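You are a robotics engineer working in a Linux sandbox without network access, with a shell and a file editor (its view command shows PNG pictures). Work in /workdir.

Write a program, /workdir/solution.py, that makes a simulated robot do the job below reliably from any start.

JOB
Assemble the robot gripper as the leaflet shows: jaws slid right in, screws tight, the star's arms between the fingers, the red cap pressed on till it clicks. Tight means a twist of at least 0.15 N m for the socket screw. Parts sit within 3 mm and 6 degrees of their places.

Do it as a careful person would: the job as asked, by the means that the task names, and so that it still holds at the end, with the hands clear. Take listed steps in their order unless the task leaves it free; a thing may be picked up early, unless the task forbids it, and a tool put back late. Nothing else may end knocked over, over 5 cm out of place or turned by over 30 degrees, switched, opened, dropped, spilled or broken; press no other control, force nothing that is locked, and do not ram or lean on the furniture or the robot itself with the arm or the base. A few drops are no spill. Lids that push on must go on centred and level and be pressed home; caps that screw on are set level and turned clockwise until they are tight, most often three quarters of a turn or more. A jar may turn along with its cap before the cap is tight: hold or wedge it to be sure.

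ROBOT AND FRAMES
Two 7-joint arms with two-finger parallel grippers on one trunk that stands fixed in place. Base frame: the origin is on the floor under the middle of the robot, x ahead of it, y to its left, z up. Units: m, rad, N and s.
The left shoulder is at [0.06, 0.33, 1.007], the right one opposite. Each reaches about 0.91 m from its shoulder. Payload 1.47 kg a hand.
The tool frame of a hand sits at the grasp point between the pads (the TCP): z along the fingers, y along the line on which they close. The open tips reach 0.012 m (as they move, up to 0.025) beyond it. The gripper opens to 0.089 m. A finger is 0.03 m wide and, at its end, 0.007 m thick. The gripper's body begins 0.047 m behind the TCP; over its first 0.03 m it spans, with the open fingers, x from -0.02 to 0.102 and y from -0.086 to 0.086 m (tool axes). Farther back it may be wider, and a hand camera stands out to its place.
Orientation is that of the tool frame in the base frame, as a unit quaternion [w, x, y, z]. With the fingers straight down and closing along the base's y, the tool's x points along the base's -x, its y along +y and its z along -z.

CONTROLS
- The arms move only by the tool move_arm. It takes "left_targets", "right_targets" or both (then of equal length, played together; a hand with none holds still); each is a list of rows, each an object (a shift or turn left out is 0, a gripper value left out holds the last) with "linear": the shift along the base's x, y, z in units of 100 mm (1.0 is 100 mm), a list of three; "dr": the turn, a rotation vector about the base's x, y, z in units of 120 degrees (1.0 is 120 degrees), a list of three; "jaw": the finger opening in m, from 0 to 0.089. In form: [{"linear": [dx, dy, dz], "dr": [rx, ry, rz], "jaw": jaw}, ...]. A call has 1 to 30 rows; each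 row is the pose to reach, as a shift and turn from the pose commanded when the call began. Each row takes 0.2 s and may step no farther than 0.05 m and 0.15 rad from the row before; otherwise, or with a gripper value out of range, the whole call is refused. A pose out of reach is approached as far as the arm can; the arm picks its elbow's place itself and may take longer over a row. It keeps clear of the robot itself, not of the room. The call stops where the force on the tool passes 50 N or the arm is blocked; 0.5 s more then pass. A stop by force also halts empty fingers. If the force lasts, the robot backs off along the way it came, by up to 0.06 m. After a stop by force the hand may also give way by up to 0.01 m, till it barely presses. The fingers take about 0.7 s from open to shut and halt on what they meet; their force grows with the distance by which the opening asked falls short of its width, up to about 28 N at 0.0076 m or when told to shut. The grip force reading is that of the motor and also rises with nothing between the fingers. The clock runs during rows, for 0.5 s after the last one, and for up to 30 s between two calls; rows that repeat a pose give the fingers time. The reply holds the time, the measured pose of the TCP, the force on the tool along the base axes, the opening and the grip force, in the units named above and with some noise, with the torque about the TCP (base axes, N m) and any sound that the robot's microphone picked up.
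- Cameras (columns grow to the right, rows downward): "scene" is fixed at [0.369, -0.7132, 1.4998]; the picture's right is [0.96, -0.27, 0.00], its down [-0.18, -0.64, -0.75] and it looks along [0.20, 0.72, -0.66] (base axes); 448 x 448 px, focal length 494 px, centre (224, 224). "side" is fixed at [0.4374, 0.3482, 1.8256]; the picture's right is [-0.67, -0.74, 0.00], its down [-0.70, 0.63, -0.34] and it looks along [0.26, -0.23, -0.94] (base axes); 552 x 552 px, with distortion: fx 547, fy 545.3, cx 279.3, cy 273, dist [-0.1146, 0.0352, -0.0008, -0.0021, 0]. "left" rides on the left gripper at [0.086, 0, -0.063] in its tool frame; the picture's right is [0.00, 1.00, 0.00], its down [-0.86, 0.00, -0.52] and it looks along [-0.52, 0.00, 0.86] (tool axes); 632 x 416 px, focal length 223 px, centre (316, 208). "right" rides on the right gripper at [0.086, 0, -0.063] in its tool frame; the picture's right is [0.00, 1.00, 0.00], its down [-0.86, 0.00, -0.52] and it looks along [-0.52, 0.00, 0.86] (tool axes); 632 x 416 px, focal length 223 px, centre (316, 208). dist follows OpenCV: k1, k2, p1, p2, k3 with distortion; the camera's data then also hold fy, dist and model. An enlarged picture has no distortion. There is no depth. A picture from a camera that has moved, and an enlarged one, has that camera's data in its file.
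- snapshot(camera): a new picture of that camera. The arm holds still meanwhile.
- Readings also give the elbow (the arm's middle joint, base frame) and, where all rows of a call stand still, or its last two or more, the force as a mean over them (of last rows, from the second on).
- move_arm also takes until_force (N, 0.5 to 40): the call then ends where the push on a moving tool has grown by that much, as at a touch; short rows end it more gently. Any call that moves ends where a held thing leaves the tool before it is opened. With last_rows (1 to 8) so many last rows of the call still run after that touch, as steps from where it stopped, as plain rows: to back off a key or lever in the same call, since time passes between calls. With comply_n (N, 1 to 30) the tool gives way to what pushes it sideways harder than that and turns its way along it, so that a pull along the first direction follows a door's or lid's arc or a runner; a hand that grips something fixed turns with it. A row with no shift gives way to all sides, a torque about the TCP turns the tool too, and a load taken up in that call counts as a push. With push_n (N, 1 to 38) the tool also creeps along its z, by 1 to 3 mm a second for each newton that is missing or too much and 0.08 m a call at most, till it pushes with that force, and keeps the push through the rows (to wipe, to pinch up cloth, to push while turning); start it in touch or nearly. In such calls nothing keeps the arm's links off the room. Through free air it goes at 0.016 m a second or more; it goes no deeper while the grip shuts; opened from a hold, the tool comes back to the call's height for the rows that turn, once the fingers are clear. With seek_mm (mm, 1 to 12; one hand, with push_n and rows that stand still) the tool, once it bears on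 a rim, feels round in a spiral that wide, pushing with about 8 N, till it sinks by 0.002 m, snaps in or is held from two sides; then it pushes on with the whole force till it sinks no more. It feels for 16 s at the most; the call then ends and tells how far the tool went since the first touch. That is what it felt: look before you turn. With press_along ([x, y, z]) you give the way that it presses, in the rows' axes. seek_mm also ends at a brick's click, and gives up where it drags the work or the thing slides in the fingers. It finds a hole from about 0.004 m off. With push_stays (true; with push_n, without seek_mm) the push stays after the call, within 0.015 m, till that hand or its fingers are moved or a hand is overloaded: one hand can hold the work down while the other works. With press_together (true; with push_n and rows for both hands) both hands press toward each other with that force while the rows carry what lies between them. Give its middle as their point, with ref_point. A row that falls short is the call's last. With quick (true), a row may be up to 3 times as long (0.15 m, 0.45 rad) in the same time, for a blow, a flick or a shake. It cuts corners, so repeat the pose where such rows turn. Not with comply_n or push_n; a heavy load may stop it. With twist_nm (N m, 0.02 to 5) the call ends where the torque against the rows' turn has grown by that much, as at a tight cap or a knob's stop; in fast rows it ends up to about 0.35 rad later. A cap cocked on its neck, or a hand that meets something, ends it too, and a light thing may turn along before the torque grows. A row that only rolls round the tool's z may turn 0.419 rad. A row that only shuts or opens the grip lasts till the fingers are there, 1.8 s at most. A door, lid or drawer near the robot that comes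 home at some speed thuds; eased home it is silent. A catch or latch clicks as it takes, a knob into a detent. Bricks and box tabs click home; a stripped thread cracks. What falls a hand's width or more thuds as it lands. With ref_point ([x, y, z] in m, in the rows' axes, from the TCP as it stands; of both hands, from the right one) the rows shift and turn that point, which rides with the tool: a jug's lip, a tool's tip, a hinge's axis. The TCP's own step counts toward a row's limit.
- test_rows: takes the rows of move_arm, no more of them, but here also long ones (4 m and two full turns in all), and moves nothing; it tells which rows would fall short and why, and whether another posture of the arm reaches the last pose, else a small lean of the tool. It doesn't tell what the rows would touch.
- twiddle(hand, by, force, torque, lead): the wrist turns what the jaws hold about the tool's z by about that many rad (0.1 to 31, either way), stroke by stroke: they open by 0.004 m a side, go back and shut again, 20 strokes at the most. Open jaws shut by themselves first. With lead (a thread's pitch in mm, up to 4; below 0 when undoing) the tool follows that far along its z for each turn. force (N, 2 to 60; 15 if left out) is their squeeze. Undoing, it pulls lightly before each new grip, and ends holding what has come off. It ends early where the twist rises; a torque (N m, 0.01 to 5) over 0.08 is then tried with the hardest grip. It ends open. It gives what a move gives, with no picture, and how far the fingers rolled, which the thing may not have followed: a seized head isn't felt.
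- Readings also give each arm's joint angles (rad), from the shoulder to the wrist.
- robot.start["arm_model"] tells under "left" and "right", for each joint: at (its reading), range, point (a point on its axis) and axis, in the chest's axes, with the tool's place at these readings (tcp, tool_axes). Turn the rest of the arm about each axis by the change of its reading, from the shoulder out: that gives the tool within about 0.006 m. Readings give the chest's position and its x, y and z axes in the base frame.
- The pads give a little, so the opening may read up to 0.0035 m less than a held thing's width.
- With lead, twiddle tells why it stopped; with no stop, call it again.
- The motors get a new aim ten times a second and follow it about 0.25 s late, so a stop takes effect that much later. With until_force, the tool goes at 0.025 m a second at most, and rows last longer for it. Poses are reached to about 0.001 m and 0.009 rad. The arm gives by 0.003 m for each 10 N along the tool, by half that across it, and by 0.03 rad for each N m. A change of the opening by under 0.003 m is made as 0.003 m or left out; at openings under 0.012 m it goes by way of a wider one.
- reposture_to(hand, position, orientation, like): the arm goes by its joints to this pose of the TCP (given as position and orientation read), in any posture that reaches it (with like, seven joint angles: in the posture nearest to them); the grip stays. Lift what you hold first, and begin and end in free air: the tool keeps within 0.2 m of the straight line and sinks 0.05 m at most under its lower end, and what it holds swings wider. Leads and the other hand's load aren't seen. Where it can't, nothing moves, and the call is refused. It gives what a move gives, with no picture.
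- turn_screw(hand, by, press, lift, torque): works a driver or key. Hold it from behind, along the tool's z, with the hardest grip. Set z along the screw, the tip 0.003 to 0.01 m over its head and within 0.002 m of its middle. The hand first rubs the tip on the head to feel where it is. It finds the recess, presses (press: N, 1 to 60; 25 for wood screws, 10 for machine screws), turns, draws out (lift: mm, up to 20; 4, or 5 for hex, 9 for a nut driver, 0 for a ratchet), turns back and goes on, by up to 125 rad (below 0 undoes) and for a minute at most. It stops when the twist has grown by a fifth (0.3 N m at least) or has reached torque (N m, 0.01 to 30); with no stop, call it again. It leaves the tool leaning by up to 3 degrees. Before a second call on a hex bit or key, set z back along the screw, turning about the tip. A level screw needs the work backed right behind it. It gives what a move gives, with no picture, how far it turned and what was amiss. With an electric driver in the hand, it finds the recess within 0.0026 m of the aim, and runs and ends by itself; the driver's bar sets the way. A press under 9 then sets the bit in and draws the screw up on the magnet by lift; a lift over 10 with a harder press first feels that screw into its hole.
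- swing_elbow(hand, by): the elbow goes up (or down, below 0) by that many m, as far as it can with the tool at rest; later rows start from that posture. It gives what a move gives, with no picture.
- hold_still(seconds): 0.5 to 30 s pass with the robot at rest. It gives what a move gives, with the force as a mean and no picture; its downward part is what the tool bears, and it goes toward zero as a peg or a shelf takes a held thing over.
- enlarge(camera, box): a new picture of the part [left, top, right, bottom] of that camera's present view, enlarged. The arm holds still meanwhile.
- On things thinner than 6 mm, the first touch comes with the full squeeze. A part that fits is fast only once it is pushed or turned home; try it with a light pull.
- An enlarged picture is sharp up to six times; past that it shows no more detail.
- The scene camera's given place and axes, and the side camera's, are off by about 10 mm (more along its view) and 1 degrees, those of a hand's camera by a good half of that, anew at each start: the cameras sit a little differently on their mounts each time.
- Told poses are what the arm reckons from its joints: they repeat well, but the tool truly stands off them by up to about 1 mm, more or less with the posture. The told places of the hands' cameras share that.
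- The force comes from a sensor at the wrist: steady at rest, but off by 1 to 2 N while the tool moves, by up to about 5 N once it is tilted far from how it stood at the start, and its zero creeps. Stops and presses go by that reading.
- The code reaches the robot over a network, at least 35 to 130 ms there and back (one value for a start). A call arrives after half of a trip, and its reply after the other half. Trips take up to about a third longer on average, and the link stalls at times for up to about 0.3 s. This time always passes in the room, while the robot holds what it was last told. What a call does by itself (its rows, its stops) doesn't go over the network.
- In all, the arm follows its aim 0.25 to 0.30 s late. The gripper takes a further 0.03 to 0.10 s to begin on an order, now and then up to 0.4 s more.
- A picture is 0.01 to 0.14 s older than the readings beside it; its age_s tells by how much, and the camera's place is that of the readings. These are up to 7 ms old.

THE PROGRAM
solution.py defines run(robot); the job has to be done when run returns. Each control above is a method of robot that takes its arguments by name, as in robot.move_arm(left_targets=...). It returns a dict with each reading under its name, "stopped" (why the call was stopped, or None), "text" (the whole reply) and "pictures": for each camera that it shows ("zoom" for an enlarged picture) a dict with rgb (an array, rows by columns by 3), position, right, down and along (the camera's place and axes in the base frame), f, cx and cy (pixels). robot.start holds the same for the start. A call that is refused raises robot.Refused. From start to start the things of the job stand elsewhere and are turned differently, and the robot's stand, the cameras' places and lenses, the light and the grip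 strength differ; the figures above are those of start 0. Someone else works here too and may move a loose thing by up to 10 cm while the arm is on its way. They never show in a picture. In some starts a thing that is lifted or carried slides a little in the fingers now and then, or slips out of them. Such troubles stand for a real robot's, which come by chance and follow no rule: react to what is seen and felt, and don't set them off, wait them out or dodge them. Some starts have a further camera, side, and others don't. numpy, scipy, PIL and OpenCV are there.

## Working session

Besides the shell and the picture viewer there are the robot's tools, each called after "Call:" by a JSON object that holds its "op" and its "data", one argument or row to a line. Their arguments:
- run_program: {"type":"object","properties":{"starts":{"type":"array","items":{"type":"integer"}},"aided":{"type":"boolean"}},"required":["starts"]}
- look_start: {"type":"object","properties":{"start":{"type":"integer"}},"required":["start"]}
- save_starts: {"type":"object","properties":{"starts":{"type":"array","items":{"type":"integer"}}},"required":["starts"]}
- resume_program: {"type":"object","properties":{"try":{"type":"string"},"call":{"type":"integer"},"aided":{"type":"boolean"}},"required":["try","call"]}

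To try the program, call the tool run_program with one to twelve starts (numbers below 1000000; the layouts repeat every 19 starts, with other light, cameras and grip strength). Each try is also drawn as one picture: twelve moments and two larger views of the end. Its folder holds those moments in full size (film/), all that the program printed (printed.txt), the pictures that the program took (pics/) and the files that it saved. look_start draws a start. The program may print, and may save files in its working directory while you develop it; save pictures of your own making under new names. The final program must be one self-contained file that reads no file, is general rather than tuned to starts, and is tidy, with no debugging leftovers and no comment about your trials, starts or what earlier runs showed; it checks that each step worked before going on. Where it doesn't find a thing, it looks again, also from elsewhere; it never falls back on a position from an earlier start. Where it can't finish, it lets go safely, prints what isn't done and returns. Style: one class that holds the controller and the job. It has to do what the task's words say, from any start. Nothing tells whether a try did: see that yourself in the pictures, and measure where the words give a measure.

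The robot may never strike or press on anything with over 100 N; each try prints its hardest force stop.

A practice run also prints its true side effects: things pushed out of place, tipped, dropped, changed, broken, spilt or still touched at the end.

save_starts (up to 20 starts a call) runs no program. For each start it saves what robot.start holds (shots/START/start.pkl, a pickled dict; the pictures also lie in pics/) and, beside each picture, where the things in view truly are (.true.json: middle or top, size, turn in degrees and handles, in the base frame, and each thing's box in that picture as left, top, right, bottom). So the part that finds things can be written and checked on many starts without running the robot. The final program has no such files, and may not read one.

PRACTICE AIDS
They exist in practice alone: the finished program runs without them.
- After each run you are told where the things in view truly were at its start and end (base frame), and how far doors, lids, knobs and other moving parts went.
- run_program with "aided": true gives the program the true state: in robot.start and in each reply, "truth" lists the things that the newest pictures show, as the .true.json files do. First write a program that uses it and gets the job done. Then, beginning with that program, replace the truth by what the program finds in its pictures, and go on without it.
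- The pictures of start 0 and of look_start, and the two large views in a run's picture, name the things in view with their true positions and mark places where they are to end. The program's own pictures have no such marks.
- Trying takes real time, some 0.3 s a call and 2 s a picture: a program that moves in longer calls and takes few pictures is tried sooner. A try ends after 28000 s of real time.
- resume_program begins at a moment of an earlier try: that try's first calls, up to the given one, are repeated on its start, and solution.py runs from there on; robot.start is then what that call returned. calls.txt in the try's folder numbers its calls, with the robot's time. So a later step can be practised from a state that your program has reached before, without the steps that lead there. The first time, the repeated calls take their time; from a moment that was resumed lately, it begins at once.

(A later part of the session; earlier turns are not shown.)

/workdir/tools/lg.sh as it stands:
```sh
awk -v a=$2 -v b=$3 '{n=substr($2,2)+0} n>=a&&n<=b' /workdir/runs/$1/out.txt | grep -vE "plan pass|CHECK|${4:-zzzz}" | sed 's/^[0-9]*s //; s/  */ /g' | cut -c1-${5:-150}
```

```bash
cd /workdir && cat src/f_survey.py
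```

```text
    # ------------------------------------------------------------ finding things

    def scene(self, *but):
        """All known things but the given ones, as (model, pose). A held thing's place is where it was taken from."""
        held = {id(arm.held): arm.tool @ arm.grip for arm in self.arms.values() if arm.held}
        return self.clutter + [(thing.shape, held.get(id(thing), thing.place)) for thing in self.things
                               if not any(thing is other for other in but)]

    def each(self, kind, fitted=None):
        return [thing for thing in self.things if thing.kind == kind and fitted in (None, thing.fitted)]

    def add(self, kind, place):
        self.things.append(Record(kind=kind, shape=self.models[kind], place=place, fitted=kind == "body", seat=None,
                                  tight=False))
        return self.things[-1]

    def find_body(self):
        arm = self.arms["left"]
        self.working = arm.name
        for x, y in ((0.58, 0.1), (0.45, 0.0), (0.72, 0.0), (0.55, -0.15), (0.55, 0.3)):
            place, match = spot_body(self.look_down(arm, x, y), self.models["body"])
            self.note("body", place[:3, 3], match) #DEV
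            if match > 0.45:
                self.body = self.add("body", place)
                return
        raise RuntimeError("the gripper's body is not to be seen")

    def calibrate(self):
        """Each camera looks at its own fingertips and, from all round, at the body."""
        around = carry(self.body.place, np.array([(x, y, z) for x, y in arc(0.07, 0, 360) for z in (0.04, 0.085)]))
        seen = []
        for arm in self.arms.values():
            for start in (4.3, 4.0, 4.6):
                views = []
                for yaw in start - 1.4 * np.arange(4):
                    tool = tool_pose(self.body.place[:3, 3] + UP * 0.19, yaw * arm.side)
                    self.travel(arm, self.within_reach(arm, tool))
                    views.append(self.look(arm, around))
                    if len(views) == 2:
                        tips = [self.look(arm, carry(arm.tool, grid([-15, 15], [-28, 28], [-22, 26]) * MM))]
                arm.mount = rigid(np.mean([view.mount for view in views], 0))
                self.shift_frame(arm, np.zeros(3), views + tips)
                tips[0].screens = []
                arm.mount_error, place, match = fit_mount(tips, views, self.models["fingertip"], self.body.shape,
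                                                          self.body.place)
                self.note("mount", arm.name, arm.mount_error[:3, 3] / MM, place[:3, 3], match) #DEV
                if match.min() > 0.45:
                    break
                arm.mount_error = np.eye(4)
            else:
                raise RuntimeError(f"the {arm.name} camera could not be calibrated")
            seen.append(place)
        self.body.place = nudged(seen[0], (seen[1] - seen[0])[:3, 3] / 2, turn_between(*seen) / 2)
        self.bench = self.body.place[2, 3]
        for arm, place in zip(self.arms.values(), seen):
            self.shift_frame(arm, (self.body.place - place)[:3, 3])

    def take_stock(self):
        """Looks over the whole bench, each time from other spots, and finds anew all that isn't fitted."""
        middle, views = self.body.place[:3, 3], []
        offset = (0, 0.04, -0.04, 0.08, -0.08)[self.surveys % 5]
        self.surveys += 1
        for arm in sorted(self.arms.values(), key=lambda arm: arm.name != self.working):
            spots = [(-0.02, 0.05), (0.17, 0.13), (0.0, 0.27), (-0.17, 0.14), (-0.15, 0.42), (0.15, 0.42)]
            for x, y in spots if arm.name == self.working else spots[::-1]:
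                views.append(self.look_down(arm, middle[0] + x + offset, middle[1] + arm.side * (y + offset)))
        self.things = [thing for thing in self.things if thing.fitted or thing.kind in ("rack", "holder")]
        self.clutter = []
        self.survey = survey_of(views, middle - (0.36, 0.75, 0), (0.78, 1.5, 0.17), self.scene())
        self.clutter = self.survey.stands
        for kind, count in STOCK.items():
            for place in self.find(kind, count - len(self.each(kind))):
                explain(self.survey, self.models[kind], place)
                self.adopt(self.add(kind, place))
        self.clutter = self.clutter + strangers(self.survey)
        self.survey = Record(inland=self.survey.inland, corner=self.survey.corner)

    def find(self, kind, count):
        """The poses of up to so many things in the survey or on their seats. A close look judges doubtful finds."""
        shape, judged = self.models[kind], []
        seated = [(0, seat.host.place @ seat.offset) for seat in self.seats(kind) if seat.host.fitted]
        for score, place in find_things(self.survey, shape, count, self.scene()) + seated:
            if sum(each[0] > SURE for each in judged) == count:
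                break
            first = score #DEV
            arm = min(self.arms.values(),
                      key=lambda arm: norm(place[:3, 3] - arm.shoulder) - 0.1 * (arm.name == self.working))
            if norm(place[:3, 3] - arm.shoulder) > REACH:
                continue
            if score <= SURE:
                place, match, views = self.measure(arm, shape, place, np.pi, self.scene())
                marred = np.mean([blemish(view, shape, place, self.scene()) for view in views])
                buried = self.room(self.scene(), carry(place, shape.skin)).min() < -3.5 * MM
                score = match + 0.4 * (score - 0.5) - 0.6 * marred - 0.3 * buried
            judged.append((score, place))
            self.note("found", kind, first, score, place[:3, 3], place[2, 2]) #DEV
        return [place for score, place in sorted(judged, key=lambda each: -each[0])[:count] if score > 0.2]

    def adopt(self, thing):
        """Counts a thing as fitted if it was found on one of its seats."""
        for seat, place in itertools.product(self.seats(thing.kind), alike(thing.shape, thing.place)):
            error = inv(seat.host.place @ seat.offset) @ place
            limits = (45 if thing.kind == "jaw" else 5, 5, 10 if thing.kind == "screw" else 5)
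            if all(abs(error[:3, 3]) / MM < limits) and norm(turn_between(error, np.eye(4))) < 15 * DEG:
                thing.place, thing.seat, thing.fitted = place, seat, True
                return

    def free_spots(self, thing):
        """Bare places on the bench with room around them: one for both arms and one for each."""
        cells = np.argwhere(self.survey.inland[::3, ::3, None] > 20) * 3
        points = self.survey.corner + cells * CELL
        room = np.minimum(clearance(self.scene(thing), points + UP * 0.02, 0.12),
                          self.survey.inland[cells[:, 0], cells[:, 1]] * CELL)
        far = np.array([norm((points - arm.shoulder - (0.47, 0, 0))[:, :2]) for arm in self.arms.values()])
        both = norm(points[:, :2] - (0.5, 0))
        return [points[np.argmax(np.log(np.maximum(room - 0.03, 1e-6)) - 25 * away ** 2)] for away in (both, *far)]

    def stops(self, thing):
        """Where a thing can be left to be gripped anew, as (seat, place): on the bench, a screw also in the rack
        and the key, turned any way, in its holder."""
        stops = [(None, pose(spot) @ place) for spot in self.free_spots(thing) for rest in thing.shape.rests
                 for place in spun(rest.place, 12, np.zeros(3)) if rest.steady]
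        for host in self.each({"screw": "rack", "key": "holder"}.get(thing.kind)):
            top = host.shape.high[2]
            for hole in host.shape.solids[0].holes:
                if clearance(self.scene(host, thing), carry(host.place @ hole.at, UP * [[top + 3 * MM]]))[0] > 0.01:
                    stops += [(Record(kind=thing.kind, host=host, offset=offset, depth=top - 4 * MM), host.place @ offset)
                              for offset in spun(hole.at @ mm(z=4), 12)]
        return stops

    def goals(self, thing, seats):
        """Where a thing is to go, as (seat, place). A low one that lies upside down is let go on its edge just
        over the bench, turned so far that it can't tip back."""
        shape = thing.shape
        if shape.high[2] < 17 * MM and thing.place[2, 2] < -0.5:
            tipped = [mm(ry=angle) @ pose(-shape.middle) for angle in (-66, 66)]
            return [(None, raised(pose(spot) @ place, 0.02 - lowest(shape, place))) for spot in self.free_spots(thing)
                    for each in tipped for place in spun(each, 12, np.zeros(3))]
        return [(seat, place) for seat in seats for place in alike(shape, self.release_place(seat))]

    # ------------------------------------------------------------ planning grasps

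    def room(self, obstacles, points):
        return np.minimum(clearance(obstacles, points, 10 * MM), points[:, 2] - self.bench)

    @staticmethod
    def crowding(there, higher):
        """The cost of having so little room at the grasp and just above it."""
        cost = np.exp(-np.maximum(there, 0) / (1.2 * MM)) + 1.5 * np.exp(-np.maximum(higher, 0) / (2.5 * MM))
        return np.where(np.minimum(there, higher) > 0.6 * MM, cost, np.inf)

    @staticmethod
    def forearm_clear(arm, tools, obstacles):
        """For which tool poses the forearm, which comes down as the hand leans, passes over the things."""
        flange = tools[:, :3, 3] - arm.length * tools[:, :3, 2]
        back = (arm.shoulder - flange) * (1, 1, 0)
        back /= norm(back)[:, None]
        return np.all([clearance(obstacles, flange + back * way, ARM_RADIUS) >= ARM_RADIUS for way in (0.09, 0.18)], 0)

    def rough_costs(self, grasps, stops, obstacles, gap):
        """By arm, grasp and (seat, place): the strain of holding a thing so, there and on its way out.
        By grasp and place: the least crowding of the hand."""
        places = np.array([place for _, place in stops])
        ways = np.array([pose((place[:3, 0] if seat and seat.kind == "jaw" else UP)
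                              * max(seat.depth + HOVER if seat else 0.085, 0.05)) for seat, place in stops])
        in_holder = np.array([seat is not None and seat.kind == "key" for seat, _ in stops])
        strain = np.full((2, len(grasps), len(places)), np.inf, np.float32)
        crowding = strain[0].copy()
        for (width, _), batch in itertools.groupby(range(len(grasps)),
                                                   lambda g: (grasps[g].width, g * len(places) // 5000)):
            batch = np.array(list(batch))
            tools = places @ np.array([grasps[g].tool for g in batch])[:, None]
            corners = hand_corners(round((width + 2 * gap) / MM))
            bottom = (tools[..., 2, :3] @ corners.T).min(2) + tools[..., 2, 3]
            guided = ~in_holder | np.array([[shows_tip(inv(grasps[g].tool), width)] for g in batch])
            g, p = np.nonzero((tools[..., 2, 2] < -np.cos(MOST_LEAN)) & (bottom > self.bench) & guided)
            tools = tools[g, p]
            lean = np.arccos(np.clip(-tools[:, 2, 2], -1, 1))
            for costs, arm in zip(strain, self.arms.values()):
                cost = self.strain(arm, np.array([tools, ways[p] @ tools])).max(0) + lean ** 2 + 0.5 * lean ** 6
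                costs[batch[g], p] = np.where(self.forearm_clear(arm, tools, obstacles), cost, np.inf)
            fair = np.isfinite(strain[:, batch[g], p].min(0))
            points = (corners @ tools[fair, :3, :3].swapaxes(1, 2) + tools[fair, None, :3, 3]).reshape(-1, 3)
            crowding[batch[g[fair]], p[fair]] = self.crowding(*(
                self.room(obstacles, points + UP * height).reshape(-1, len(corners)).min(1) for height in (0, 6 * MM)))
        return strain, crowding

    def exact_crowding(self, grasp, stop, obstacles, gap):
        """The crowding of the whole hand on its way to a (seat, place) and up from it, and its tightest spot.
        It costs extra if the camera can't see the thing beforehand."""
        (seat, place), hand = stop, hand_model(round((grasp.width + 2 * gap) / MM))
        tool = target = place @ grasp.tool
        before = tool @ pose(-UP * (grasp.depth + 0.01))
        way = [raised(tool, height * MM) for height in (0, 6, 25, 55, 90)]
        if seat and seat.kind == "jaw":
            way += [pose(place[:3, 0] * (seat.depth + HOVER) * share) @ tool for share in (0.25, 0.5, 0.75, 1)]
            before = target = way.pop()
        points = np.array([carry(each, hand.points) for each in (*way, before, raised(before, 0.04))])
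        room = self.room(obstacles, points.reshape(-1, 3)).reshape(len(points), -1) - hand.margins
        cost = self.crowding(room[0].min(), room[1:].min())
        if np.isfinite(cost) and (not seat or seat.kind == "jaw"):
            cost += 2 * screened(carry(target, UP * [[0.018]]), carry(before, LENS), obstacles, 0)[0]
        return cost, points.reshape(-1, 3)[room.argmin()]

    def revise(self, crowding, grasps, stops, g, p, obstacles, gap):
        """Makes one entry of a table of crowding exact. A clash rules out all entries that cover the same spot."""
        crowding[g, p], spot = self.exact_crowding(grasps[g], stops[p], obstacles, gap)
        if np.isinf(crowding[g, p]):
            hand = hand_model(round((grasps[g].width + 2 * gap) / MM))
            same = np.array([[grasp.width == grasps[g].width] for grasp in grasps])
            g, p = np.nonzero(np.isfinite(crowding) & same)
            tools = np.array([grasp.tool for grasp in grasps])[g]
            spots = np.array([carry(inv(place), spot) for _, place in stops])[p]
            covered = distance(hand.solids, np.einsum("ni,nij->nj", spots - tools[:, :3, 3], tools[:, :3, :3])) < 0
            crowding[g[covered], p[covered]] = np.inf

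    def proven(self, costs, crowding, grasps, stops, obstacles, gap):
        """A table of crowding that holds only exact entries, for promising grasps from all sorts of angles."""
        exact = np.full_like(crowding, np.inf)
        slants = np.round([grasp.tool[2, 2] for grasp in grasps], 1)
        for _ in range(200):
            done = np.isfinite(exact).any(1)
            glut = 0.2 * (slants[:, None] == slants[done]).sum(1) ** 2
            open_costs = costs + crowding + np.where(done, np.inf, glut)[:, None]
            g, p = np.unravel_index(open_costs.argmin(), exact.shape)
            if np.isinf(open_costs[g, p]) or done.sum() >= 60:
                break
            self.revise(crowding, grasps, stops, g, p, obstacles, gap)
            exact[g, p] = crowding[g, p]
        return exact

    def plan(self, thing, seats, arm=None):
        """Chooses the arm, the grasp and where to take a thing: to one of its seats or, if no grasp serves
        both ends, to a place on the bench from which one does."""
        shape, obstacles = thing.shape, self.scene(thing)
        if thing.kind not in self.grasps:
            self.grasps[thing.kind] = grasps_of(shape, GRIP_FACES[thing.kind])
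        grasps, arms = self.grasps[thing.kind], list(self.arms.values())
        holds = np.array([grasp.cost for grasp in grasps])
        starts = [(None, place) for place in alike(shape, thing.place)]
        ends = self.goals(thing, seats) or [(None, thing.place)]
        end_strain, end_crowding = self.rough_costs(grasps, ends, obstacles, 2.5 * MM)
        best = Record(cost=np.inf)
        for gap, by_stages in ((5 * MM, False), (2.5 * MM, False), (4 * MM, True), (2 * MM, False)):
            if by_stages:
                stops = self.stops(thing)
                strain, crowding = self.rough_costs(grasps, stops, obstacles, 5 * MM)
                last_leg = (holds + (strain + crowding).min((0, 2)))[:, None] + end_strain.min(0)
                sure = self.proven(last_leg, end_crowding, grasps, ends, obstacles, 2.5 * MM)
                direct = onward = (end_strain + sure).min(2)
                for _ in range(3):
                    later = (strain + crowding + (holds + onward)[..., None]).min((0, 1)) + 1
                    onward = np.minimum(direct, (strain + crowding + later).min(2))
                ends = ends + stops
                end_strain, end_crowding = np.dstack([end_strain, strain + later]), np.hstack([end_crowding, crowding])
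            strain, crowding = self.rough_costs(grasps, starts, obstacles, gap)
            extra = holds + 1.5 * MM / gap + np.array([[0.5 * (arm is not None and each is not arm)] for each in arms])
            exact = set()
            while len(exact) < 600:
                costs = extra + (strain + crowding).min(2) + (end_strain + end_crowding).min(2)
                a, g = np.unravel_index(costs.argmin(), costs.shape)
                s, e = (strain[a, g] + crowding[g]).argmin(), (end_strain[a, g] + end_crowding[g]).argmin()
                if costs[a, g] >= best.cost - 0.15:
                    break
                self.revise(crowding, grasps, starts, g, s, obstacles, gap)
                if np.isfinite(crowding[g, s]):
                    self.revise(end_crowding, grasps, ends, g, e, obstacles, 2.5 * MM)
                exact.add((a, g, s, e))
                cost = extra[a, g] + strain[a, g, s] + crowding[g, s] + end_strain[a, g, e] + end_crowding[g, e]
                if cost < best.cost:
                    best = Record(cost=cost, arm=arms[a], grasp=grasps[g], gap=gap, start=starts[s][1],
                                  seat=ends[e][0], end=ends[e][1])
            self.note("  plan pass", gap, len(grasps), len(exact), best.cost) #DEV
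            if best.cost < 6:
                break
        if np.isinf(best.cost):
            raise RuntimeError(f"there is no way to take hold of the {thing.kind}")
        best.final = any(best.seat is seat for seat in seats)
        best.likeness = inv(best.end) @ (self.release_place(best.seat) if best.final else best.end)
        return best
```

```bash
cd /workdir && cat src/e_motion.py
```

```text
# ---------------------------------------------------------------- the job

STOCK = {"rack": 1, "holder": 1, "key": 1, "star": 1, "piston": 1, "finger": 3, "jaw": 3, "sleeve": 1, "cover": 1,
         "cap": 1, "screw": 3, "dowel": 3}
# In the leaflet's order: what each part sits on, its poses there, how far (mm) it goes in and how much of that
# way it may be left to slide by itself.
SEATS = {
    "sleeve": ("body", [mm(z=40)], 45, 6),
    "piston": ("body", [mm(z=40)], 45, 15),
    "jaw": ("body", [mm(rz=a) @ mm(38.5, 0, 66) for a in THIRDS], 48, 6),
    "cover": ("piston", [mm(z=45)], 66, 31),
    "dowel": ("jaw", [mm(14.5, 0, 19)], 12, 7.5),
    "finger": ("jaw", [mm(5.5, 0, 30.9)], 10, 5),
    "screw": ("finger", [mm(-10.5, 0, -0.9)], 14, 8),
    "key": ("holder", [mm(z=4, rz=90)], 45, 22),
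    "star": ("piston", [mm(z=88, rz=60)], 23, 13),
    "cap": ("piston", [mm(z=102)], 9, 4.5),
}
# How much play (mm along and degrees about its own axes) a thing has in its place, and where it may stray to.
PLAY = {
    "holder": (2, 2, 1, 0, 0, 1), "rack": (2, 2, 1, 0, 0, 1),
    "sleeve": (0.5, 0.5, 3, 1, 1, 0), "piston": (0.4, 0.4, 0.3, 0.6, 0.6, 0),
    "jaw": (1.5, 0.5, 0, 0, 0, 1.5), "cover": (1, 1, 1, 0, 0, 0), "dowel": (0.5, 0.5, 1, 0, 0, 0),
    "finger": (1.5, 1, 0.2, 0, 0, 3), "screw": (1, 1, 1, 0, 0, 0), "key": (1, 1, 2, 1, 1, 4),
    "star": (0.7, 0.7, 1, 0, 0, 4), "cap": (0.5, 0.5, 2, 0, 0, 0),
}
STRAYS = {
    "sleeve": [mm(z=z) for z in range(-28, 29, 4)],
    "jaw": [mm(x) for x in (-8, -4, 4, 8, 12, 16, 20)],
    "finger": [mm(x) for x in (-8, -4, 4, 8, 12, 16, 20)] + [mm(9, rz=a) @ mm(-9) for a in (-20, -10, 10, 20)],
    "screw": [mm(z=z) for z in (-4, -2, 2, 4)],
    "star": [mm(rz=a) for a in range(-60, 60, 6)],
    "cap": [mm(z=4), mm(z=8)],
}
HOVER = 12 * MM
BERTH = 22 * MM
SIDESTEPS = np.array([(0, 0), (0, 0), (-1, 0), (0, 1), (0, -1), (1, 0), (-0.7, 0.7), (-0.7, -0.7),
                      (-1.8, 0), (1.8, 0)]) * 0.8 * MM
SLEEVE_AIM = np.array([-0.7, 0]) * MM
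SLEEVE_FALL = 27 * MM
SCREW_CIRCLE = 33.5 * MM
SCREW_HEAD = 27.8 * MM
SCREW_LEAD = 1.25 * MM / (2 * np.pi)
SOCKET = 3.8 * MM
KEY_HANDLE = mm(z=114)
KEY_HOVER = 40 * MM
BACKLASH = 7 * DEG
TIGHT = 0.3
PRESS_STEP = 3.5 * MM
HEX = 60 * DEG
MOST_STEPS = 90
MOST_SETBACKS = 5
MOST_LEAN = 62 * DEG
REACH = 0.91
OVERHEAD = 1.06
OVERHEAD_LEAN = (0, -15 * DEG, 0)


class GripperAssembly:
    """The controller of both arms and the job."""

    def __init__(self, robot):
        self.robot = robot
        self.models = build_models()
        self.grasps = {}
        self.arms = {hand: self.describe_arm(hand) for hand in HANDS}
        self.things = []
        self.clutter = []
        self.surveys = self.setbacks = 0
        self.stock_known = self.reviewed = False
        self.body = self.bench = self.survey = self.reply = None
        self.working = "left"
        self.read(robot.start)
        for arm in self.arms.values():
            arm.sent, arm.mount = arm.tool, inv(arm.tool) @ arm.lens.told

    # ------------------------------------------------------------ arms

    def describe_arm(self, hand):
        start = self.robot.start
        chain = start["arm_model"][hand]
        points, axes = np.array(chain["point"]), np.array(chain["axis"])
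        forearm = points[4] - points[3]
        side = 1 if hand == "left" else -1
        return Record(
            name=hand, side=side, shoulder=points[0] + start["chest position"],
            upper=norm(points[3] - points[0]), fore=norm(forearm),
            crook=np.arccos(abs(forearm @ axes[4]) / norm(forearm)),
            wrist_offset=norm(np.cross(chain["tcp"] - points[5], axes[6])),
            length=abs((chain["tcp"] - points[5]) @ axes[6]),
            park=tool_pose((0.38, 0.55 * side, OVERHEAD), np.pi, OVERHEAD_LEAN),
            lens=make_view(start["pictures"][hand]), mount_error=np.eye(4), base_error=np.zeros(3),
            bias=np.zeros(3), held=None, grip=None, shunned=[])

    def read(self, reply):
        self.reply = reply
        for hand, arm in self.arms.items():
            w, x, y, z = reply[f"{hand}_orientation"]
            arm.told = np.array(reply[f"{hand}_position"])
            arm.tool = pose(arm.told + arm.bias, Rotation.from_quat([x, y, z, w]).as_rotvec())
            arm.force = np.array(reply[f"{hand}_ft_force"])
            arm.torque = np.array(reply[f"{hand}_torque"])
            arm.opening = reply[f"{hand}_gripper_width"]
            arm.joints = np.array(reply[f"{hand}_joint angles"])
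        return reply

    @staticmethod
    def posture(arm, tools):
        """The elbow-up posture for tool poses: its spare reach, wrist bend, wrist roll and first joints."""
        along = tools[..., :3, 2]
        flange = tools[..., :3, 3] - arm.length * along - arm.shoulder
        forearm = flange / norm(flange)[..., None]
        for _ in range(4):
            outward = forearm - (forearm * along).sum(-1, keepdims=True) * along
            outward /= norm(outward)[..., None] + 1e-9
            wrist = flange - arm.wrist_offset * outward
            span = np.clip(norm(wrist), 0.1, arm.upper + arm.fore - 1e-6)
            rise = np.arcsin(wrist[..., 2] / norm(wrist))
            lift = rise + np.arccos((arm.upper ** 2 + span ** 2 - arm.fore ** 2) / (2 * arm.upper * span))
            dip = rise - np.arccos((arm.fore ** 2 + span ** 2 - arm.upper ** 2) / (2 * arm.fore * span)) - arm.crook
            bearing = np.arctan2(wrist[..., 1], wrist[..., 0])
            forearm = np.stack([np.cos(dip) * np.cos(bearing), np.cos(dip) * np.sin(bearing), np.sin(dip)], -1)
        return Record(spare=arm.upper + arm.fore - norm(wrist), bearing=bearing, lift=lift, dip=dip,
                      wrist=wrist + arm.shoulder, bend=np.arccos(np.clip((forearm * along).sum(-1), -1, 1)),
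                      roll=np.arctan2((outward * tools[..., :3, 1]).sum(-1), (outward * tools[..., :3, 0]).sum(-1)))

    def strain(self, arm, tools):
        """How awkward tool poses are for an arm; infinite where it can't take them."""
        aim = self.posture(arm, tools)
        cost = (0.5 * np.exp((0.007 - aim.spare) / 0.008) + 0.03 * aim.roll ** 2 + np.exp((0.45 - aim.bend) / 0.12)
                + 0.2 * aim.bearing ** 2)
        for tool in arm.shunned:
            cost = cost + 3 * np.exp(-(((tools - tool) / (0.7, 0.7, 0.7, 0.07)) ** 2).sum((-2, -1)))
        apart = norm((aim.wrist - arm.shoulder * (1, -1, 1))[..., :2]) > 0.36
        return np.where((aim.spare > 0.007) & (abs(aim.roll) < 2.75) & (aim.bend > 0.33) & (aim.bend < 1.9)
                        & (aim.wrist[..., 0] > arm.shoulder[0] + 0.12) & apart, cost, np.inf)

    @staticmethod
    def failure(arm, tool, words):
        """The error to raise where something went wrong at a pose; later plans avoid that pose if they can."""
        arm.shunned.append(tool)
        return RuntimeError(words)

    def within_reach(self, arm, tool):
        """The pose, leaned outward as far as it takes to reach it."""
        outward = (tool[:3, 3] - arm.shoulder) * (1, 1, 0)
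        axis = np.cross(outward / norm(outward), UP)
        for _ in range(25):
            if self.posture(arm, tool).spare > 0.006:
                break
            tool = nudged(tool, turn=axis * 2 * DEG)
        return tool

    @staticmethod
    def aim(arm):
        """The pose last commanded; the arm comes to rest some tenths of a millimetre off it."""
        return pose(arm.bias) @ arm.sent

    def path(self, arm, goals, step, turn_step):
        """Poses through the goals, a row apart, turning the way that keeps the wrist inside its range."""
        start = self.aim(arm)
        now = self.posture(arm, start)
        roll = arm.side * arm.joints[6]
        wound = now.bearing + roll + wrap(now.roll - roll)
        poses = []
        for goal in goals:
            then = self.posture(arm, goal)
            (lean, yaw), (last_lean, last_yaw) = lean_and_yaw(start), lean_and_yaw(goal)
            expected = then.bearing + then.roll - wound
            turn = expected + wrap(last_yaw - yaw - expected)
            if abs(wrap(turn)) < 0.15:
                turn = wrap(turn)
            shift = goal[:3, 3] - start[:3, 3]
            count = int(max(norm(shift) / step, np.hypot(turn, norm(last_lean - lean)) / turn_step)) + 1
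            poses += [tool_pose(start[:3, 3] + share * shift, yaw + share * turn, lean + share * (last_lean - lean))
                      for share in np.arange(1, count + 1) / count]
            start, wound = goal, wound + turn
        return poses

    def play(self, arm, poses, jaw=None, **options):
        """Sends poses as rows, in as many calls as it takes. Gives why it stopped, or None."""
        while poses:
            line = [self.aim(arm)]
            while poses and len(line) <= 30 and norm(turn_between(line[0], poses[0])) < 2.9:
                line, poses = line + poses[:1], poses[1:]
            rows = [{"linear": ((row - line[0])[:3, 3] / 0.1).tolist(),
                     "dr": (turn_between(line[0], row) / (120 * DEG)).tolist()} for row in line[1:]]
            if jaw is not None:
                rows[0]["jaw"] = float(np.clip(jaw, 0, 0.089))
            stopped = self.read(self.robot.move_arm(**{f"{arm.name}_targets": rows}, **options))["stopped"]
            if stopped:
                passed = [between(a, b, share) for a, b in zip(line, line[1:]) for share in np.linspace(0, 1, 13)]
                reached = min(passed, key=lambda each: separation(each, arm.tool))
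                line, poses = [reached if "row's line" in stopped else arm.tool], []
            arm.sent = pose(-arm.bias) @ line[-1]
            if arm.held and (arm.opening < 3 * MM or "left the tool" in (stopped or "")):
                lost, arm.held = arm.held, None
                self.set_opening(arm, arm.opening + 5 * MM)
                raise RuntimeError(f"the {lost.kind} slipped out of the fingers")
        return self.reply["stopped"]

    def move(self, arm, *goals, step=0.045, turn_step=0.135, rest=0, **options):
        poses = self.path(arm, goals, step, turn_step)
        return self.play(arm, poses + poses[-1:] * rest, **options)

    def go(self, arm, *goals, **options):
        """A move that nothing should stop."""
        if self.move(arm, *goals, **options):
            raise self.failure(arm, arm.tool, f"the {arm.name} hand met something")

    def arrive(self, arm, *goals, **options):
        """Goes through free air and comes to rest. Where the arm then stands also tells where its aim lies."""
        self.go(arm, *goals, rest=2, **options)
        astray = separation(self.aim(arm), arm.tool) > 2.5 * MM
        if astray: self.note("  astray", self.apart(np.eye(4), self.aim(arm), arm.tool), arm.force, arm.joints) #DEV
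        arm.sent = pose(-arm.bias) @ between(self.aim(arm), arm.tool, 1 if astray else 0.3)
        if astray:
            self.go(arm, goals[-1], rest=2)
            if separation(goals[-1], arm.tool) > 0.03:
                arm.sent = pose(-arm.bias) @ arm.tool
                raise self.failure(arm, goals[-1], f"the {arm.name} arm falls short of its goal")

    def set_opening(self, arm, opening):
        self.play(arm, [self.aim(arm)], jaw=opening)

    def reposture(self, arm, tool):
        """Takes the arm to a pose by its joints, with the elbow up and the shoulder facing its way."""
        aim = self.posture(arm, tool)
        like = [-arm.side * aim.bearing, 1.39 - aim.lift, 0, aim.lift - aim.dip + 0.18, 0, aim.bend,
                arm.side * aim.roll]
        x, y, z, w = Rotation.from_matrix(tool[:3, :3]).as_quat()
        self.read(self.robot.reposture_to(hand=arm.name, position=(tool[:3, 3] - arm.bias).tolist(),
                                          orientation=[w, x, y, z], like=[float(angle) for angle in like]))
        arm.sent = pose(-arm.bias) @ arm.tool

    def skyline(self):
        """The height over which a hand passes above everything but the leaflet."""
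        held = [arm.held for arm in self.arms.values()]
        tops = [carry(thing.place, thing.shape.hull)[:, 2].max() for thing in self.things
                if not any(thing is other for other in held)]
        return 0.028 + max(*tops, self.body.place[2, 3] + self.models["key"].high[2])

    def aloft(self, arm, tool):
        """The pose, raised till the hand is over the skyline."""
        for _ in range(2):
            rise = self.skyline() - carry(tool, hand_corners(20))[:, 2].min()
            tool = self.within_reach(arm, raised(tool, max(rise, 0)))
        return tool

    def low_way(self, arm, goal):
        """Poses from over the hand to over a goal, no higher than it takes to give the things on the way a berth."""
        obstacles = self.scene(arm.held)
        points = np.r_[hand_model(round(arm.opening / MM)).points[::9], carry(arm.grip, arm.held.shape.skin[::5])]
        tools = [self.within_reach(arm, tool) for tool in (self.aim(arm), *self.path(arm, [goal], 0.015, 0.12))]
        heights = []
        for tool in tools:
            cloud = carry(tool, points)
            rises = self.bench + BERTH + np.arange(0, 0.2, 0.01) - cloud[:, 2].min()
            room = clearance(obstacles, (cloud + rises[:-1, None, None] * UP).reshape(-1, 3), BERTH)
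            blocked = np.flatnonzero(room.reshape(-1, len(cloud)).min(1) < BERTH)
            heights.append(tool[2, 3] + rises[max(blocked, default=-1) + 1])
        heights = ndimage.grey_dilation(heights, structure=-0.015 * np.array([3, 2, 1, 0, 0, 0, 1, 2, 3]), mode="nearest")
        heights = np.minimum(np.maximum.accumulate([tools[0][2, 3], *heights])[1:],
                             np.maximum.accumulate([goal[2, 3], *heights[::-1]])[:0:-1])
        return [self.within_reach(arm, raised(tool, height - tool[2, 3])) for tool, height in zip(tools, heights)]

    def travel(self, arm, goal):
        """Up, across and down to a pose, with the other arm out of the way. A load is carried low and gently."""
        if self.working != arm.name:
            self.park(self.arms[self.working])
        self.working = arm.name
        way = self.low_way(arm, goal) if arm.held else [self.aloft(arm, self.aim(arm)), self.aloft(arm, goal)]
        if arm.held: self.note("  way", np.array([tool[2, 3] for tool in way[::3]]) * 100) #DEV
        self.arrive(arm, way[0], *way, way[-1], goal, step=0.022 if arm.held else 0.045)

    def park(self, arm):
        """Takes an arm out of the way, and brings its elbow back up if it has wandered."""
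        self.travel(arm, arm.park)
        if abs(arm.joints[2]) > 0.5:
            self.reposture(arm, arm.park)

    # ------------------------------------------------------------ pictures

    def calibrated(self, arm, view):
        """Sets a hand camera's view by the calibration, with the hand's own fingers as screens."""
        view.tool = pose(arm.base_error) @ view.told @ inv(arm.mount)
        view.camera = view.tool @ arm.mount @ arm.mount_error
        view.screens = [(self.models["fingertip"], view.tool @ place) for place in fingertip_poses(view.opening)]
        return view

    def look(self, arm, points):
        """A picture from the hand's camera, enlarged to the given points."""
        size = arm.lens.size
        spots = np.clip(pixels(arm.lens, carry(inv(arm.tool @ arm.mount @ arm.mount_error), points)), 0, size)
        half = size / 2 * np.clip(((np.ptp(spots, axis=0) + 16) / size).max(), 1 / 6, 0.95)
        middle = np.clip((spots.min(0) + spots.max(0)) / 2, half, size - half)
        frame = np.round(np.r_[middle - half, middle + half]).astype(int).tolist()
        view = make_view(self.robot.enlarge(camera=arm.name, box=frame)["pictures"]["zoom"])
        view.opening, view.mount = arm.opening, inv(pose(-arm.bias) @ arm.tool) @ view.told
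        arm.tool = self.calibrated(arm, view).tool
        arm.bias = view.tool[:3, 3] - arm.told
        return view

    def look_down(self, arm, x, y):
        """A wide view of the bench from high above a spot."""
        tool = self.within_reach(arm, tool_pose((np.clip(x - 0.04, 0.36, 0.76), y, OVERHEAD), np.pi, OVERHEAD_LEAN))
        if self.things:
            self.travel(arm, tool)
        else:
            self.go(arm, tool, rest=1)
        return self.look(arm, carry(arm.tool @ arm.mount, np.array([[-0.9, -0.9, 1], [0.9, 0.25, 1]])))

    def shift_frame(self, arm, shift, views=()):
        """Corrects where the hand is taken to be: the arm's own reckoning errs a little with its posture."""
        arm.base_error, arm.bias, arm.tool = arm.base_error + shift, arm.bias + shift, pose(shift) @ arm.tool
        for view in views:
            self.calibrated(arm, view)
```

```bash
cd /workdir && sh tools/lg.sh 033_start4 222 470 "way|sunk|bearings" 140 | head -120
```

```text
#222 locate dowel [0.24 -0.38 0.01 0.00 0.00 -0.00] 0.78 
#222 FIT finger [0.773 0.314 0.740] 1.00
#227 inspect finger [-0.31 -0.41 -0.76] 0.72 0.55
#227 plan left 0.72 0.0280 0.13 7.00 False
#230 before [-0.37 0.06 0.12 0.02 -0.00 -0.14] 0.70
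#232 closed 0.0240 0.0238 [0.00 -0.40 0.30] [-0.20 0.18 0.48 0.08 -0.14 -0.01]
#235 grip [-0.12 0.15 0.02 0.03 -0.47 0.01] 0.69 0.69 0.0240
#236 locate jaw [-0.16 -0.09 0.00 0.00 0.00 -0.47] 0.31 
#238 insert False [-0.02 0.03 0.65 0.06 0.27 0.09] [-0.2 0.4 3.0] 
#241 locate finger [0.01 0.11 -0.08 0.00 0.00 0.20] 0.72 
#241 FIT finger [0.719 0.302 0.740] 1.00
#245 inspect finger [-1.1 -0.9 -1.4] 0.65 0.45
#245 plan left 1.14 0.0280 0.11 22.00 False
#248 before [-0.33 -0.46 -0.30 0.07 -0.00 -0.18] 0.63
#250 closed 0.0240 0.0238 [0.40 0.10 -0.90] [0.40 -0.12 -0.12 0.24 -0.09 0.26]
#253 grip [0.09 -0.54 0.15 0.21 0.33 0.15] 0.59 0.59 0.0240
#254 locate jaw [0.10 -0.18 0.00 0.00 0.00 -0.77] 0.21 
#256 insert False [0.51 -0.12 0.59 -0.04 -0.02 -0.15] [0.0 -0.2 1.9] 
#259 locate finger [0.02 -0.13 0.04 0.00 0.00 -0.31] 0.58 
#259 FIT finger [0.730 0.184 0.739] 1.00
#263 inspect finger [-0.83 -0.99 0.10] 0.72 0.13
#263 plan left 2.47 0.0280 0.14 0.0000 True
#266 before [-0.50 -0.14 0.04 0.00 -0.00 0.06] 0.72
#268 closed 0.0240 0.0238 [0.20 0.20 0.30] [-0.15 -0.25 0.44 -0.10 0.06 -0.10]
#271 grip [-0.38 0.24 -0.27 -0.07 0.09 0.01] 0.69 0.69 0.0240
#275 FIT finger [0.557 0.003 0.739] 1.00
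#280 inspect finger [0.309 -0.518 0.854] 0.68 0.47
#280 plan right 0.97 0.0280 0.12 11.00 False
#283 before [-0.55 -0.05 -0.00 -0.00 -0.00 0.02] 0.76
#285 closed 0.0240 0.0238 [0.20 -0.50 -0.10] [0.32 -0.28 0.17 -0.02 0.02 -0.28]
#288 grip [0.00 -0.35 -0.10 0.27 0.34 -0.13] 0.70 0.70 0.0240
#289 locate jaw [0.01 0.19 0.00 0.00 0.00 -0.01] 0.19 
#291 insert False [-0.35 0.31 0.10 0.18 -0.03 -0.04] [-0.1 0.2 2.0] 
#294 locate finger [-0.97 -0.17 -0.04 0.00 0.00 0.18] 0.72 
#296 FIT screw [0.615 -0.154 0.743] 1.00
#301 inspect screw [-1.0 -0.8 0.4] 0.73 7.90
#301 plan left 3.25 0.0065 1.57 7.00 False
#304 before [0.28 -0.27 0.43 -0.00 0.00 0.00] 0.69
#306 closed 0.0132 0.0130 [0.00 0.10 0.00] [0.19 -0.43 -0.16 -0.00 0.04 -0.11]
#309 grip [-11.6 0.1 11.4 -0.0 -0.3 -0.0] 0.39 0.52 0.0115
#310 locate finger [-0.11 -0.09 0.06 0.00 0.00 0.76] 0.61 
#312 insert False [1.1 -0.6 4.5 0.0 -0.4 -0.0] [-1.4 0.1 5.8] 
#315 locate screw [0.59 0.03 -0.27 0.00 0.00 -0.00] 0.10 
#321 locate finger [-0.00 0.10 0.06 0.00 0.00 0.13] 0.60 
#321 locate finger [0.10 0.09 0.09 0.00 0.00 -0.30] 0.61 
#321 locate finger [0.8 -1.1 0.0 0.0 0.0 2.1] 0.59 
#321 locate screw [0.71 0.57 -0.22 0.00 0.00 0.00] 0.19 
#321 LOST screw
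#346 found star 0.98 0.98 [0.725 -0.313 0.740] 1.00
#346 found cap 1.03 1.03 [0.719 -0.202 0.740] 1.00
#346 found screw 0.67 0.67 [0.615 -0.194 0.743] 1.00
#346 found screw 0.65 0.65 [0.616 -0.234 0.743] 1.00
#350 inspect screw [-3.5 -5.0 -41.3] 0.55 166.82
#350 found screw 0.41 0.14 [0.612 -0.239 0.749] 0.97
#354 inspect screw [-0.431 -0.207 1.171] 0.44 0.0039
#354 found screw 0.40 0.16 [0.615 -0.194 0.791] -1.00
#358 inspect screw [13.5 7.6 2.0] 0.53 120.40
#358 found screw 0 -0.10 [0.706 0.087 0.837] 0.0412
#362 inspect screw [13.0 -1.9 -1.1] 0.43 115.56
#362 found screw 0 -0.28 [0.705 0.020 0.834] 0.13
#366 inspect screw [17.8 -14.3 8.4] 0.61 131.06
#366 found screw 0 0.11 [0.762 0.035 0.843] -0.0853
#366 FIT screw [0.615 -0.194 0.743] 1.00
#370 inspect screw [-1.6 0.3 -1.2] 0.77 0.0314
#370 plan right 4.39 0.0065 2.05 7.00 False
#373 before [-0.59 0.42 -0.46 -0.00 0.00 0.00] 0.64
#375 closed 0.0127 0.0130 [0.20 0.70 -0.70] [0.18 0.18 -0.18 -0.01 -0.05 -0.01]
#378 grip [-0.6 -0.1 -0.5 0.1 -2.0 0.1] 0.66 0.66 0.0127
#379 locate finger [0.38 0.31 0.00 0.00 0.00 -0.15] 0.56 
#381 insert False [-0.51 0.22 0.95 -0.27 -0.07 -0.02] [0.0 0.0 2.8] 
#384 locate screw [-0.17 0.50 0.02 0.00 0.00 0.00] 0.68 
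#384 FIT screw [0.616 -0.234 0.743] 1.00
#388 inspect screw [-1.5 0.7 -1.0] 0.75 8.08
#388 plan right 5.90 0.0065 1.42 0.0000 False
#391 before [-0.48 0.41 -0.35 0.00 0.00 0.00] 0.70
#393 closed 0.0127 0.0130 [0.30 0.40 -0.90] [-0.14 0.08 0.35 0.11 0.01 -0.18]
#396 grip [-1.1 0.2 -0.0 -0.2 -2.2 -0.0] 0.70 0.70 0.0127
#397 locate rack [1.2 0.1 0.1 0.0 0.0 0.1] 0.61 
#399 insert True [-0.4 -0.9 9.1 -0.1 -0.1 0.2] [-0.600 0.500 0.800] 
#400 grip [0.8 0.3 -0.1 -0.3 2.4 -0.0] 0.66 0.66 0.0127
#402 grip [-1.0 -0.5 0.1 0.1 -3.3 0.0] 0.68 0.68 0.0127
#403 locate rack [-0.25 -0.17 0.04 0.00 0.00 -0.01] 0.61 
#405 insert True [-0.4 -0.6 8.9 0.2 0.0 0.1] [0.10 -0.60 0.50] 
#406 grip [0.9 0.2 0.0 -0.3 2.1 -0.0] 0.69 0.69 0.0127
#408 grip [-1.5 0.2 0.0 -0.1 -3.9 0.0] 0.70 0.70 0.0127
#409 locate rack [0.23 0.28 -0.14 0.00 0.00 0.01] 0.60 
#411 insert True [-0.4 -1.1 8.9 0.1 -0.1 0.1] [-0.100 -0.200 0.800] 
#412 grip [0.3 0.1 -0.1 -0.1 1.7 -0.0] 0.65 0.65 0.0127
#414 grip [-1.3 -0.2 -0.0 0.1 -3.3 0.0] 0.73 0.73 0.0127
#415 locate rack [-0.10 -0.06 -0.03 0.00 0.00 -0.03] 0.59 
#417 insert True [-0.5 0.1 9.0 -0.3 0.1 -0.2] [0.10 0.40 0.50] 
#418 grip [0.5 -0.0 -0.0 -0.0 1.3 -0.0] 0.67 0.67 0.0127
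#420 grip [-0.9 -0.0 -0.0 -0.1 -2.4 0.0] 0.73 0.73 0.0127
#421 locate rack [-0.09 -0.16 0.13 0.00 0.00 -0.01] 0.55 
#423 insert True [-0.3 -1.0 8.7 -0.2 0.1 -0.2] [0.00 -0.10 0.50] 
#424 grip [0.7 -0.1 0.0 -0.1 1.5 -0.0] 0.66 0.66 0.0127
#426 grip [-1.6 0.2 -0.2 -0.1 -3.2 0.0] 0.71 0.71 0.0127
#427 locate rack [0.09 -0.01 -0.05 0.00 0.00 0.04] 0.55 
#429 insert True [-1.0 -0.2 8.8 0.1 -0.1 0.3] [-0.30 -0.10 0.50] 
#430 grip [0.30 -0.04 0.01 0.04 0.53 0.00] 0.65 0.65 0.0127
#432 grip [-1.1 0.0 -0.2 0.0 -2.5 0.0] 0.71 0.71 0.0127
#433 locate rack [-0.02 -0.01 0.04 0.00 0.00 -0.01] 0.55 
#435 insert True [0.2 0.1 8.7 -0.2 0.2 -0.1] [-0.400 0.000 1.100] 
#436 grip [0.54 -0.14 0.06 -0.06 0.99 -0.01] 0.64 0.64 0.0127
#438 SETBACK the screw slipped out of the fingers 
#444 locate finger [-0.15 0.20 0.24 0.00 0.00 0.10] 0.53 
#444 locate finger [0.3 0.7 0.1 0.0 0.0 -1.5] 0.54 
#444 locate finger [-0.12 0.06 0.35 0.00 0.00 0.30] 0.56 
#444 locate screw [-0.38 -0.48 0.98 0.00 0.00 0.00] 0.68 
#469 found star 0.96 0.96 [0.726 -0.314 0.740] 1.00
#469 found cap 1.01 1.01 [0.720 -0.202 0.740] 1.00
```

```bash
cd /workdir && grep -E "FIT|SETBACK|  plan [lr]" runs/033_start8/out.txt | sed 's/  */ /g' | cut -c1-120 | sed -n '16,140p'
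```

```text
543s #225 FIT dowel [0.610 -0.363 0.740] 1.00
578s #229 plan right 2.17 0.0080 1.01 0.0000 False
614s #244 FIT dowel [0.381 0.083 0.740] 1.00
636s #248 plan right 2.37 0.0080 1.01 0.0000 False
670s #263 FIT dowel [0.431 -0.146 0.740] 1.00
686s #268 plan left 2.24 0.0080 1.01 0.0000 False
703s #276 SETBACK the dowel slipped out of the fingers 
852s #344 FIT dowel [0.382 -0.054 0.741] -0.0000
869s #348 plan right 11.64 0.0040 1.04 105.00 True
905s #356 SETBACK the dowel slipped out of the fingers 
1049s #418 FIT dowel [0.508 0.012 0.755] 0.18
1081s #424 SETBACK there is no way to take hold of the dowel 
1246s #488 SETBACK no dowel is in sight and within reach 
1416s #551 FIT dowel [0.437 -0.137 0.745] 0.0000
1434s #555 plan right 11.60 0.0040 1.04 105.00 True
1474s #569 FIT dowel [0.565 -0.265 0.745] -0.0031
1491s #573 plan right 11.32 0.0050 0.92 90.00 True
1522s #585 FIT dowel [0.554 -0.246 0.744] -0.0016
1537s #589 plan right 11.32 0.0050 0.92 90.00 True
1569s #601 FIT dowel [0.554 -0.246 0.745] -0.0044
1585s #605 plan right 11.32 0.0050 0.92 90.00 True
1618s #617 FIT dowel [0.554 -0.246 0.744] 0.0030
1632s #621 plan right 11.32 0.0050 0.92 90.00 True
1666s #633 FIT dowel [0.554 -0.246 0.745] 0.0017
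1683s #637 plan right 11.34 0.0050 0.92 90.00 True
1715s #649 FIT dowel [0.554 -0.246 0.745] -0.0014
1731s #653 plan right 11.34 0.0050 0.92 90.00 True
1766s #665 FIT dowel [0.554 -0.246 0.745] -0.0019
1781s #669 plan right 11.33 0.0050 0.92 90.00 True
1812s #681 FIT dowel [0.554 -0.245 0.745] -0.0007
1825s #685 plan right 11.32 0.0050 0.92 90.00 True
1856s #697 FIT dowel [0.554 -0.246 0.744] 0.0002
1870s #701 plan right 11.32 0.0050 0.92 90.00 True
1903s #713 FIT dowel [0.554 -0.246 0.744] -0.0002
1919s #717 plan right 11.33 0.0050 0.92 90.00 True
1948s #729 FIT dowel [0.554 -0.245 0.744] 0.0022
1964s #733 plan right 11.33 0.0050 0.92 90.00 True
1996s #745 FIT dowel [0.553 -0.246 0.745] 0.0023
2009s #749 plan right 11.32 0.0050 0.92 90.00 True
2040s #761 FIT dowel [0.554 -0.246 0.744] 0.0026
2053s #765 plan right 11.32 0.0050 0.92 90.00 True
2086s #777 FIT dowel [0.554 -0.245 0.744] 0.0013
2099s #781 plan right 11.34 0.0050 0.92 90.00 True
2131s #793 FIT dowel [0.554 -0.246 0.744] 0.0001
2147s #797 plan right 11.31 0.0050 0.92 90.00 True
2179s #809 FIT dowel [0.554 -0.246 0.744] 0.0003
2195s #813 plan right 11.31 0.0050 0.92 90.00 True
2227s #825 FIT dowel [0.554 -0.245 0.745] 0.0012
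2243s #829 plan right 11.34 0.0050 0.92 90.00 True
2274s #841 FIT dowel [0.554 -0.246 0.745] 0.0028
2290s #845 plan right 11.32 0.0050 0.92 90.00 True
2324s #857 FIT dowel [0.554 -0.246 0.745] 0.0000
2340s #861 plan right 11.32 0.0050 0.92 90.00 True
2371s #873 FIT dowel [0.554 -0.246 0.744] 0.0031
2386s #877 plan right 11.32 0.0050 0.92 90.00 True
2418s #889 FIT dowel [0.554 -0.246 0.744] 0.0017
2433s #893 plan right 11.31 0.0050 0.92 90.00 True
2464s #905 FIT dowel [0.554 -0.246 0.745] -0.0056
2482s #909 plan right 11.34 0.0050 0.92 90.00 True
2515s #921 FIT dowel [0.554 -0.246 0.745] 0.0017
2536s #925 plan right 11.32 0.0050 0.92 90.00 True
2573s #937 FIT dowel [0.554 -0.246 0.744] 0.0021
2590s #941 plan right 11.34 0.0050 0.92 90.00 True
2624s #953 FIT dowel [0.554 -0.246 0.744] 0.0021
2641s #957 plan right 11.34 0.0050 0.92 90.00 True
2674s #969 FIT dowel [0.554 -0.246 0.744] 0.0015
2689s #973 plan right 11.33 0.0050 0.92 90.00 True
2724s #985 FIT dowel [0.554 -0.246 0.745] 0.0005
2741s #989 plan right 11.33 0.0050 0.92 90.00 True
2774s #1001 FIT dowel [0.554 -0.246 0.745] -0.0008
2789s #1005 plan right 11.33 0.0050 0.92 90.00 True
2822s #1017 FIT dowel [0.554 -0.245 0.744] -0.0006
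2840s #1021 plan right 11.32 0.0050 0.92 90.00 True
2874s #1033 FIT dowel [0.554 -0.246 0.744] 0.0034
2891s #1037 plan right 11.32 0.0050 0.92 90.00 True
2924s #1049 FIT dowel [0.554 -0.247 0.745] 0.0021
2941s #1053 plan right 11.31 0.0050 0.92 90.00 True
2976s #1065 FIT dowel [0.554 -0.246 0.744] -0.0002
2993s #1069 plan right 11.33 0.0050 0.92 90.00 True
3027s #1081 FIT dowel [0.554 -0.246 0.745] -0.0001
3043s #1085 plan right 11.33 0.0050 0.92 90.00 True
3076s #1097 FIT dowel [0.554 -0.245 0.745] -0.0007
3094s #1101 plan right 11.33 0.0050 0.92 90.00 True
3129s #1113 FIT dowel [0.554 -0.246 0.744] 0.0008
3144s #1117 plan right 11.33 0.0050 0.92 90.00 True
3177s #1129 FIT dowel [0.554 -0.246 0.744] -0.0002
3195s #1133 plan right 11.33 0.0050 0.92 90.00 True
3231s #1145 FIT dowel [0.554 -0.246 0.745] -0.0009
3249s #1149 plan right 11.33 0.0050 0.92 90.00 True
3281s #1161 FIT dowel [0.554 -0.246 0.744] -0.0015
3297s #1165 plan right 11.32 0.0050 0.92 90.00 True
3334s #1178 FIT dowel [0.554 -0.246 0.744] 0.0053
3353s #1182 plan right 11.33 0.0050 0.92 90.00 True
3392s #1195 FIT dowel [0.554 -0.246 0.745] -0.0039
3409s #1199 plan right 11.32 0.0050 0.92 90.00 True
3447s #1212 FIT dowel [0.554 -0.245 0.745] 0.0021
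3465s #1216 plan right 11.33 0.0050 0.92 90.00 True
3504s #1229 FIT dowel [0.554 -0.246 0.745] -0.0069
3523s #1233 plan right 11.32 0.0050 0.92 90.00 True
3558s #1245 FIT dowel [0.554 -0.246 0.745] 0.0005
3574s #1249 plan right 11.32 0.0050 0.92 90.00 True
3611s #1262 FIT dowel [0.554 -0.246 0.745] -0.0009
3629s #1266 plan right 11.32 0.0050 0.92 90.00 True
3666s #1279 FIT dowel [0.554 -0.246 0.744] 0.0001
3683s #1283 plan right 11.34 0.0050 0.92 90.00 True
3716s #1295 FIT dowel [0.554 -0.246 0.745] -0.0060
3734s #1299 plan right 11.31 0.0050 0.92 90.00 True
3770s #1311 FIT dowel [0.554 -0.246 0.744] 0.0034
3785s #1315 plan right 11.35 0.0050 0.92 90.00 True
3823s #1328 FIT dowel [0.554 -0.246 0.744] 0.0013
3841s #1332 plan right 11.33 0.0050 0.92 90.00 True
3879s #1345 FIT dowel [0.554 -0.246 0.744] -0.0015
3897s #1349 plan right 11.32 0.0050 0.92 90.00 True
3934s #1362 FIT dowel [0.554 -0.246 0.745] -0.0008
3951s #1366 plan right 11.32 0.0050 0.92 90.00 True
3990s #1379 FIT dowel [0.554 -0.246 0.744] 0.0019
4007s #1383 plan right 11.32 0.0050 0.92 90.00 True
4044s #1396 FIT dowel [0.554 -0.246 0.744] 0.0024
4062s #1400 plan right 11.33 0.0050 0.92 90.00 True
4099s #1413 FIT dowel [0.554 -0.245 0.746] -0.0006
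4117s #1417 plan right 11.33 0.0050 0.92 90.00 True
4159s #1430 FIT dowel [0.554 -0.246 0.744] -0.0023
4176s #1434 plan right 11.33 0.0050 0.92 90.00 True
4216s #1447 FIT dowel [0.554 -0.246 0.745] -0.0015
4233s #1451 plan right 11.33 0.0050 0.92 90.00 True
```

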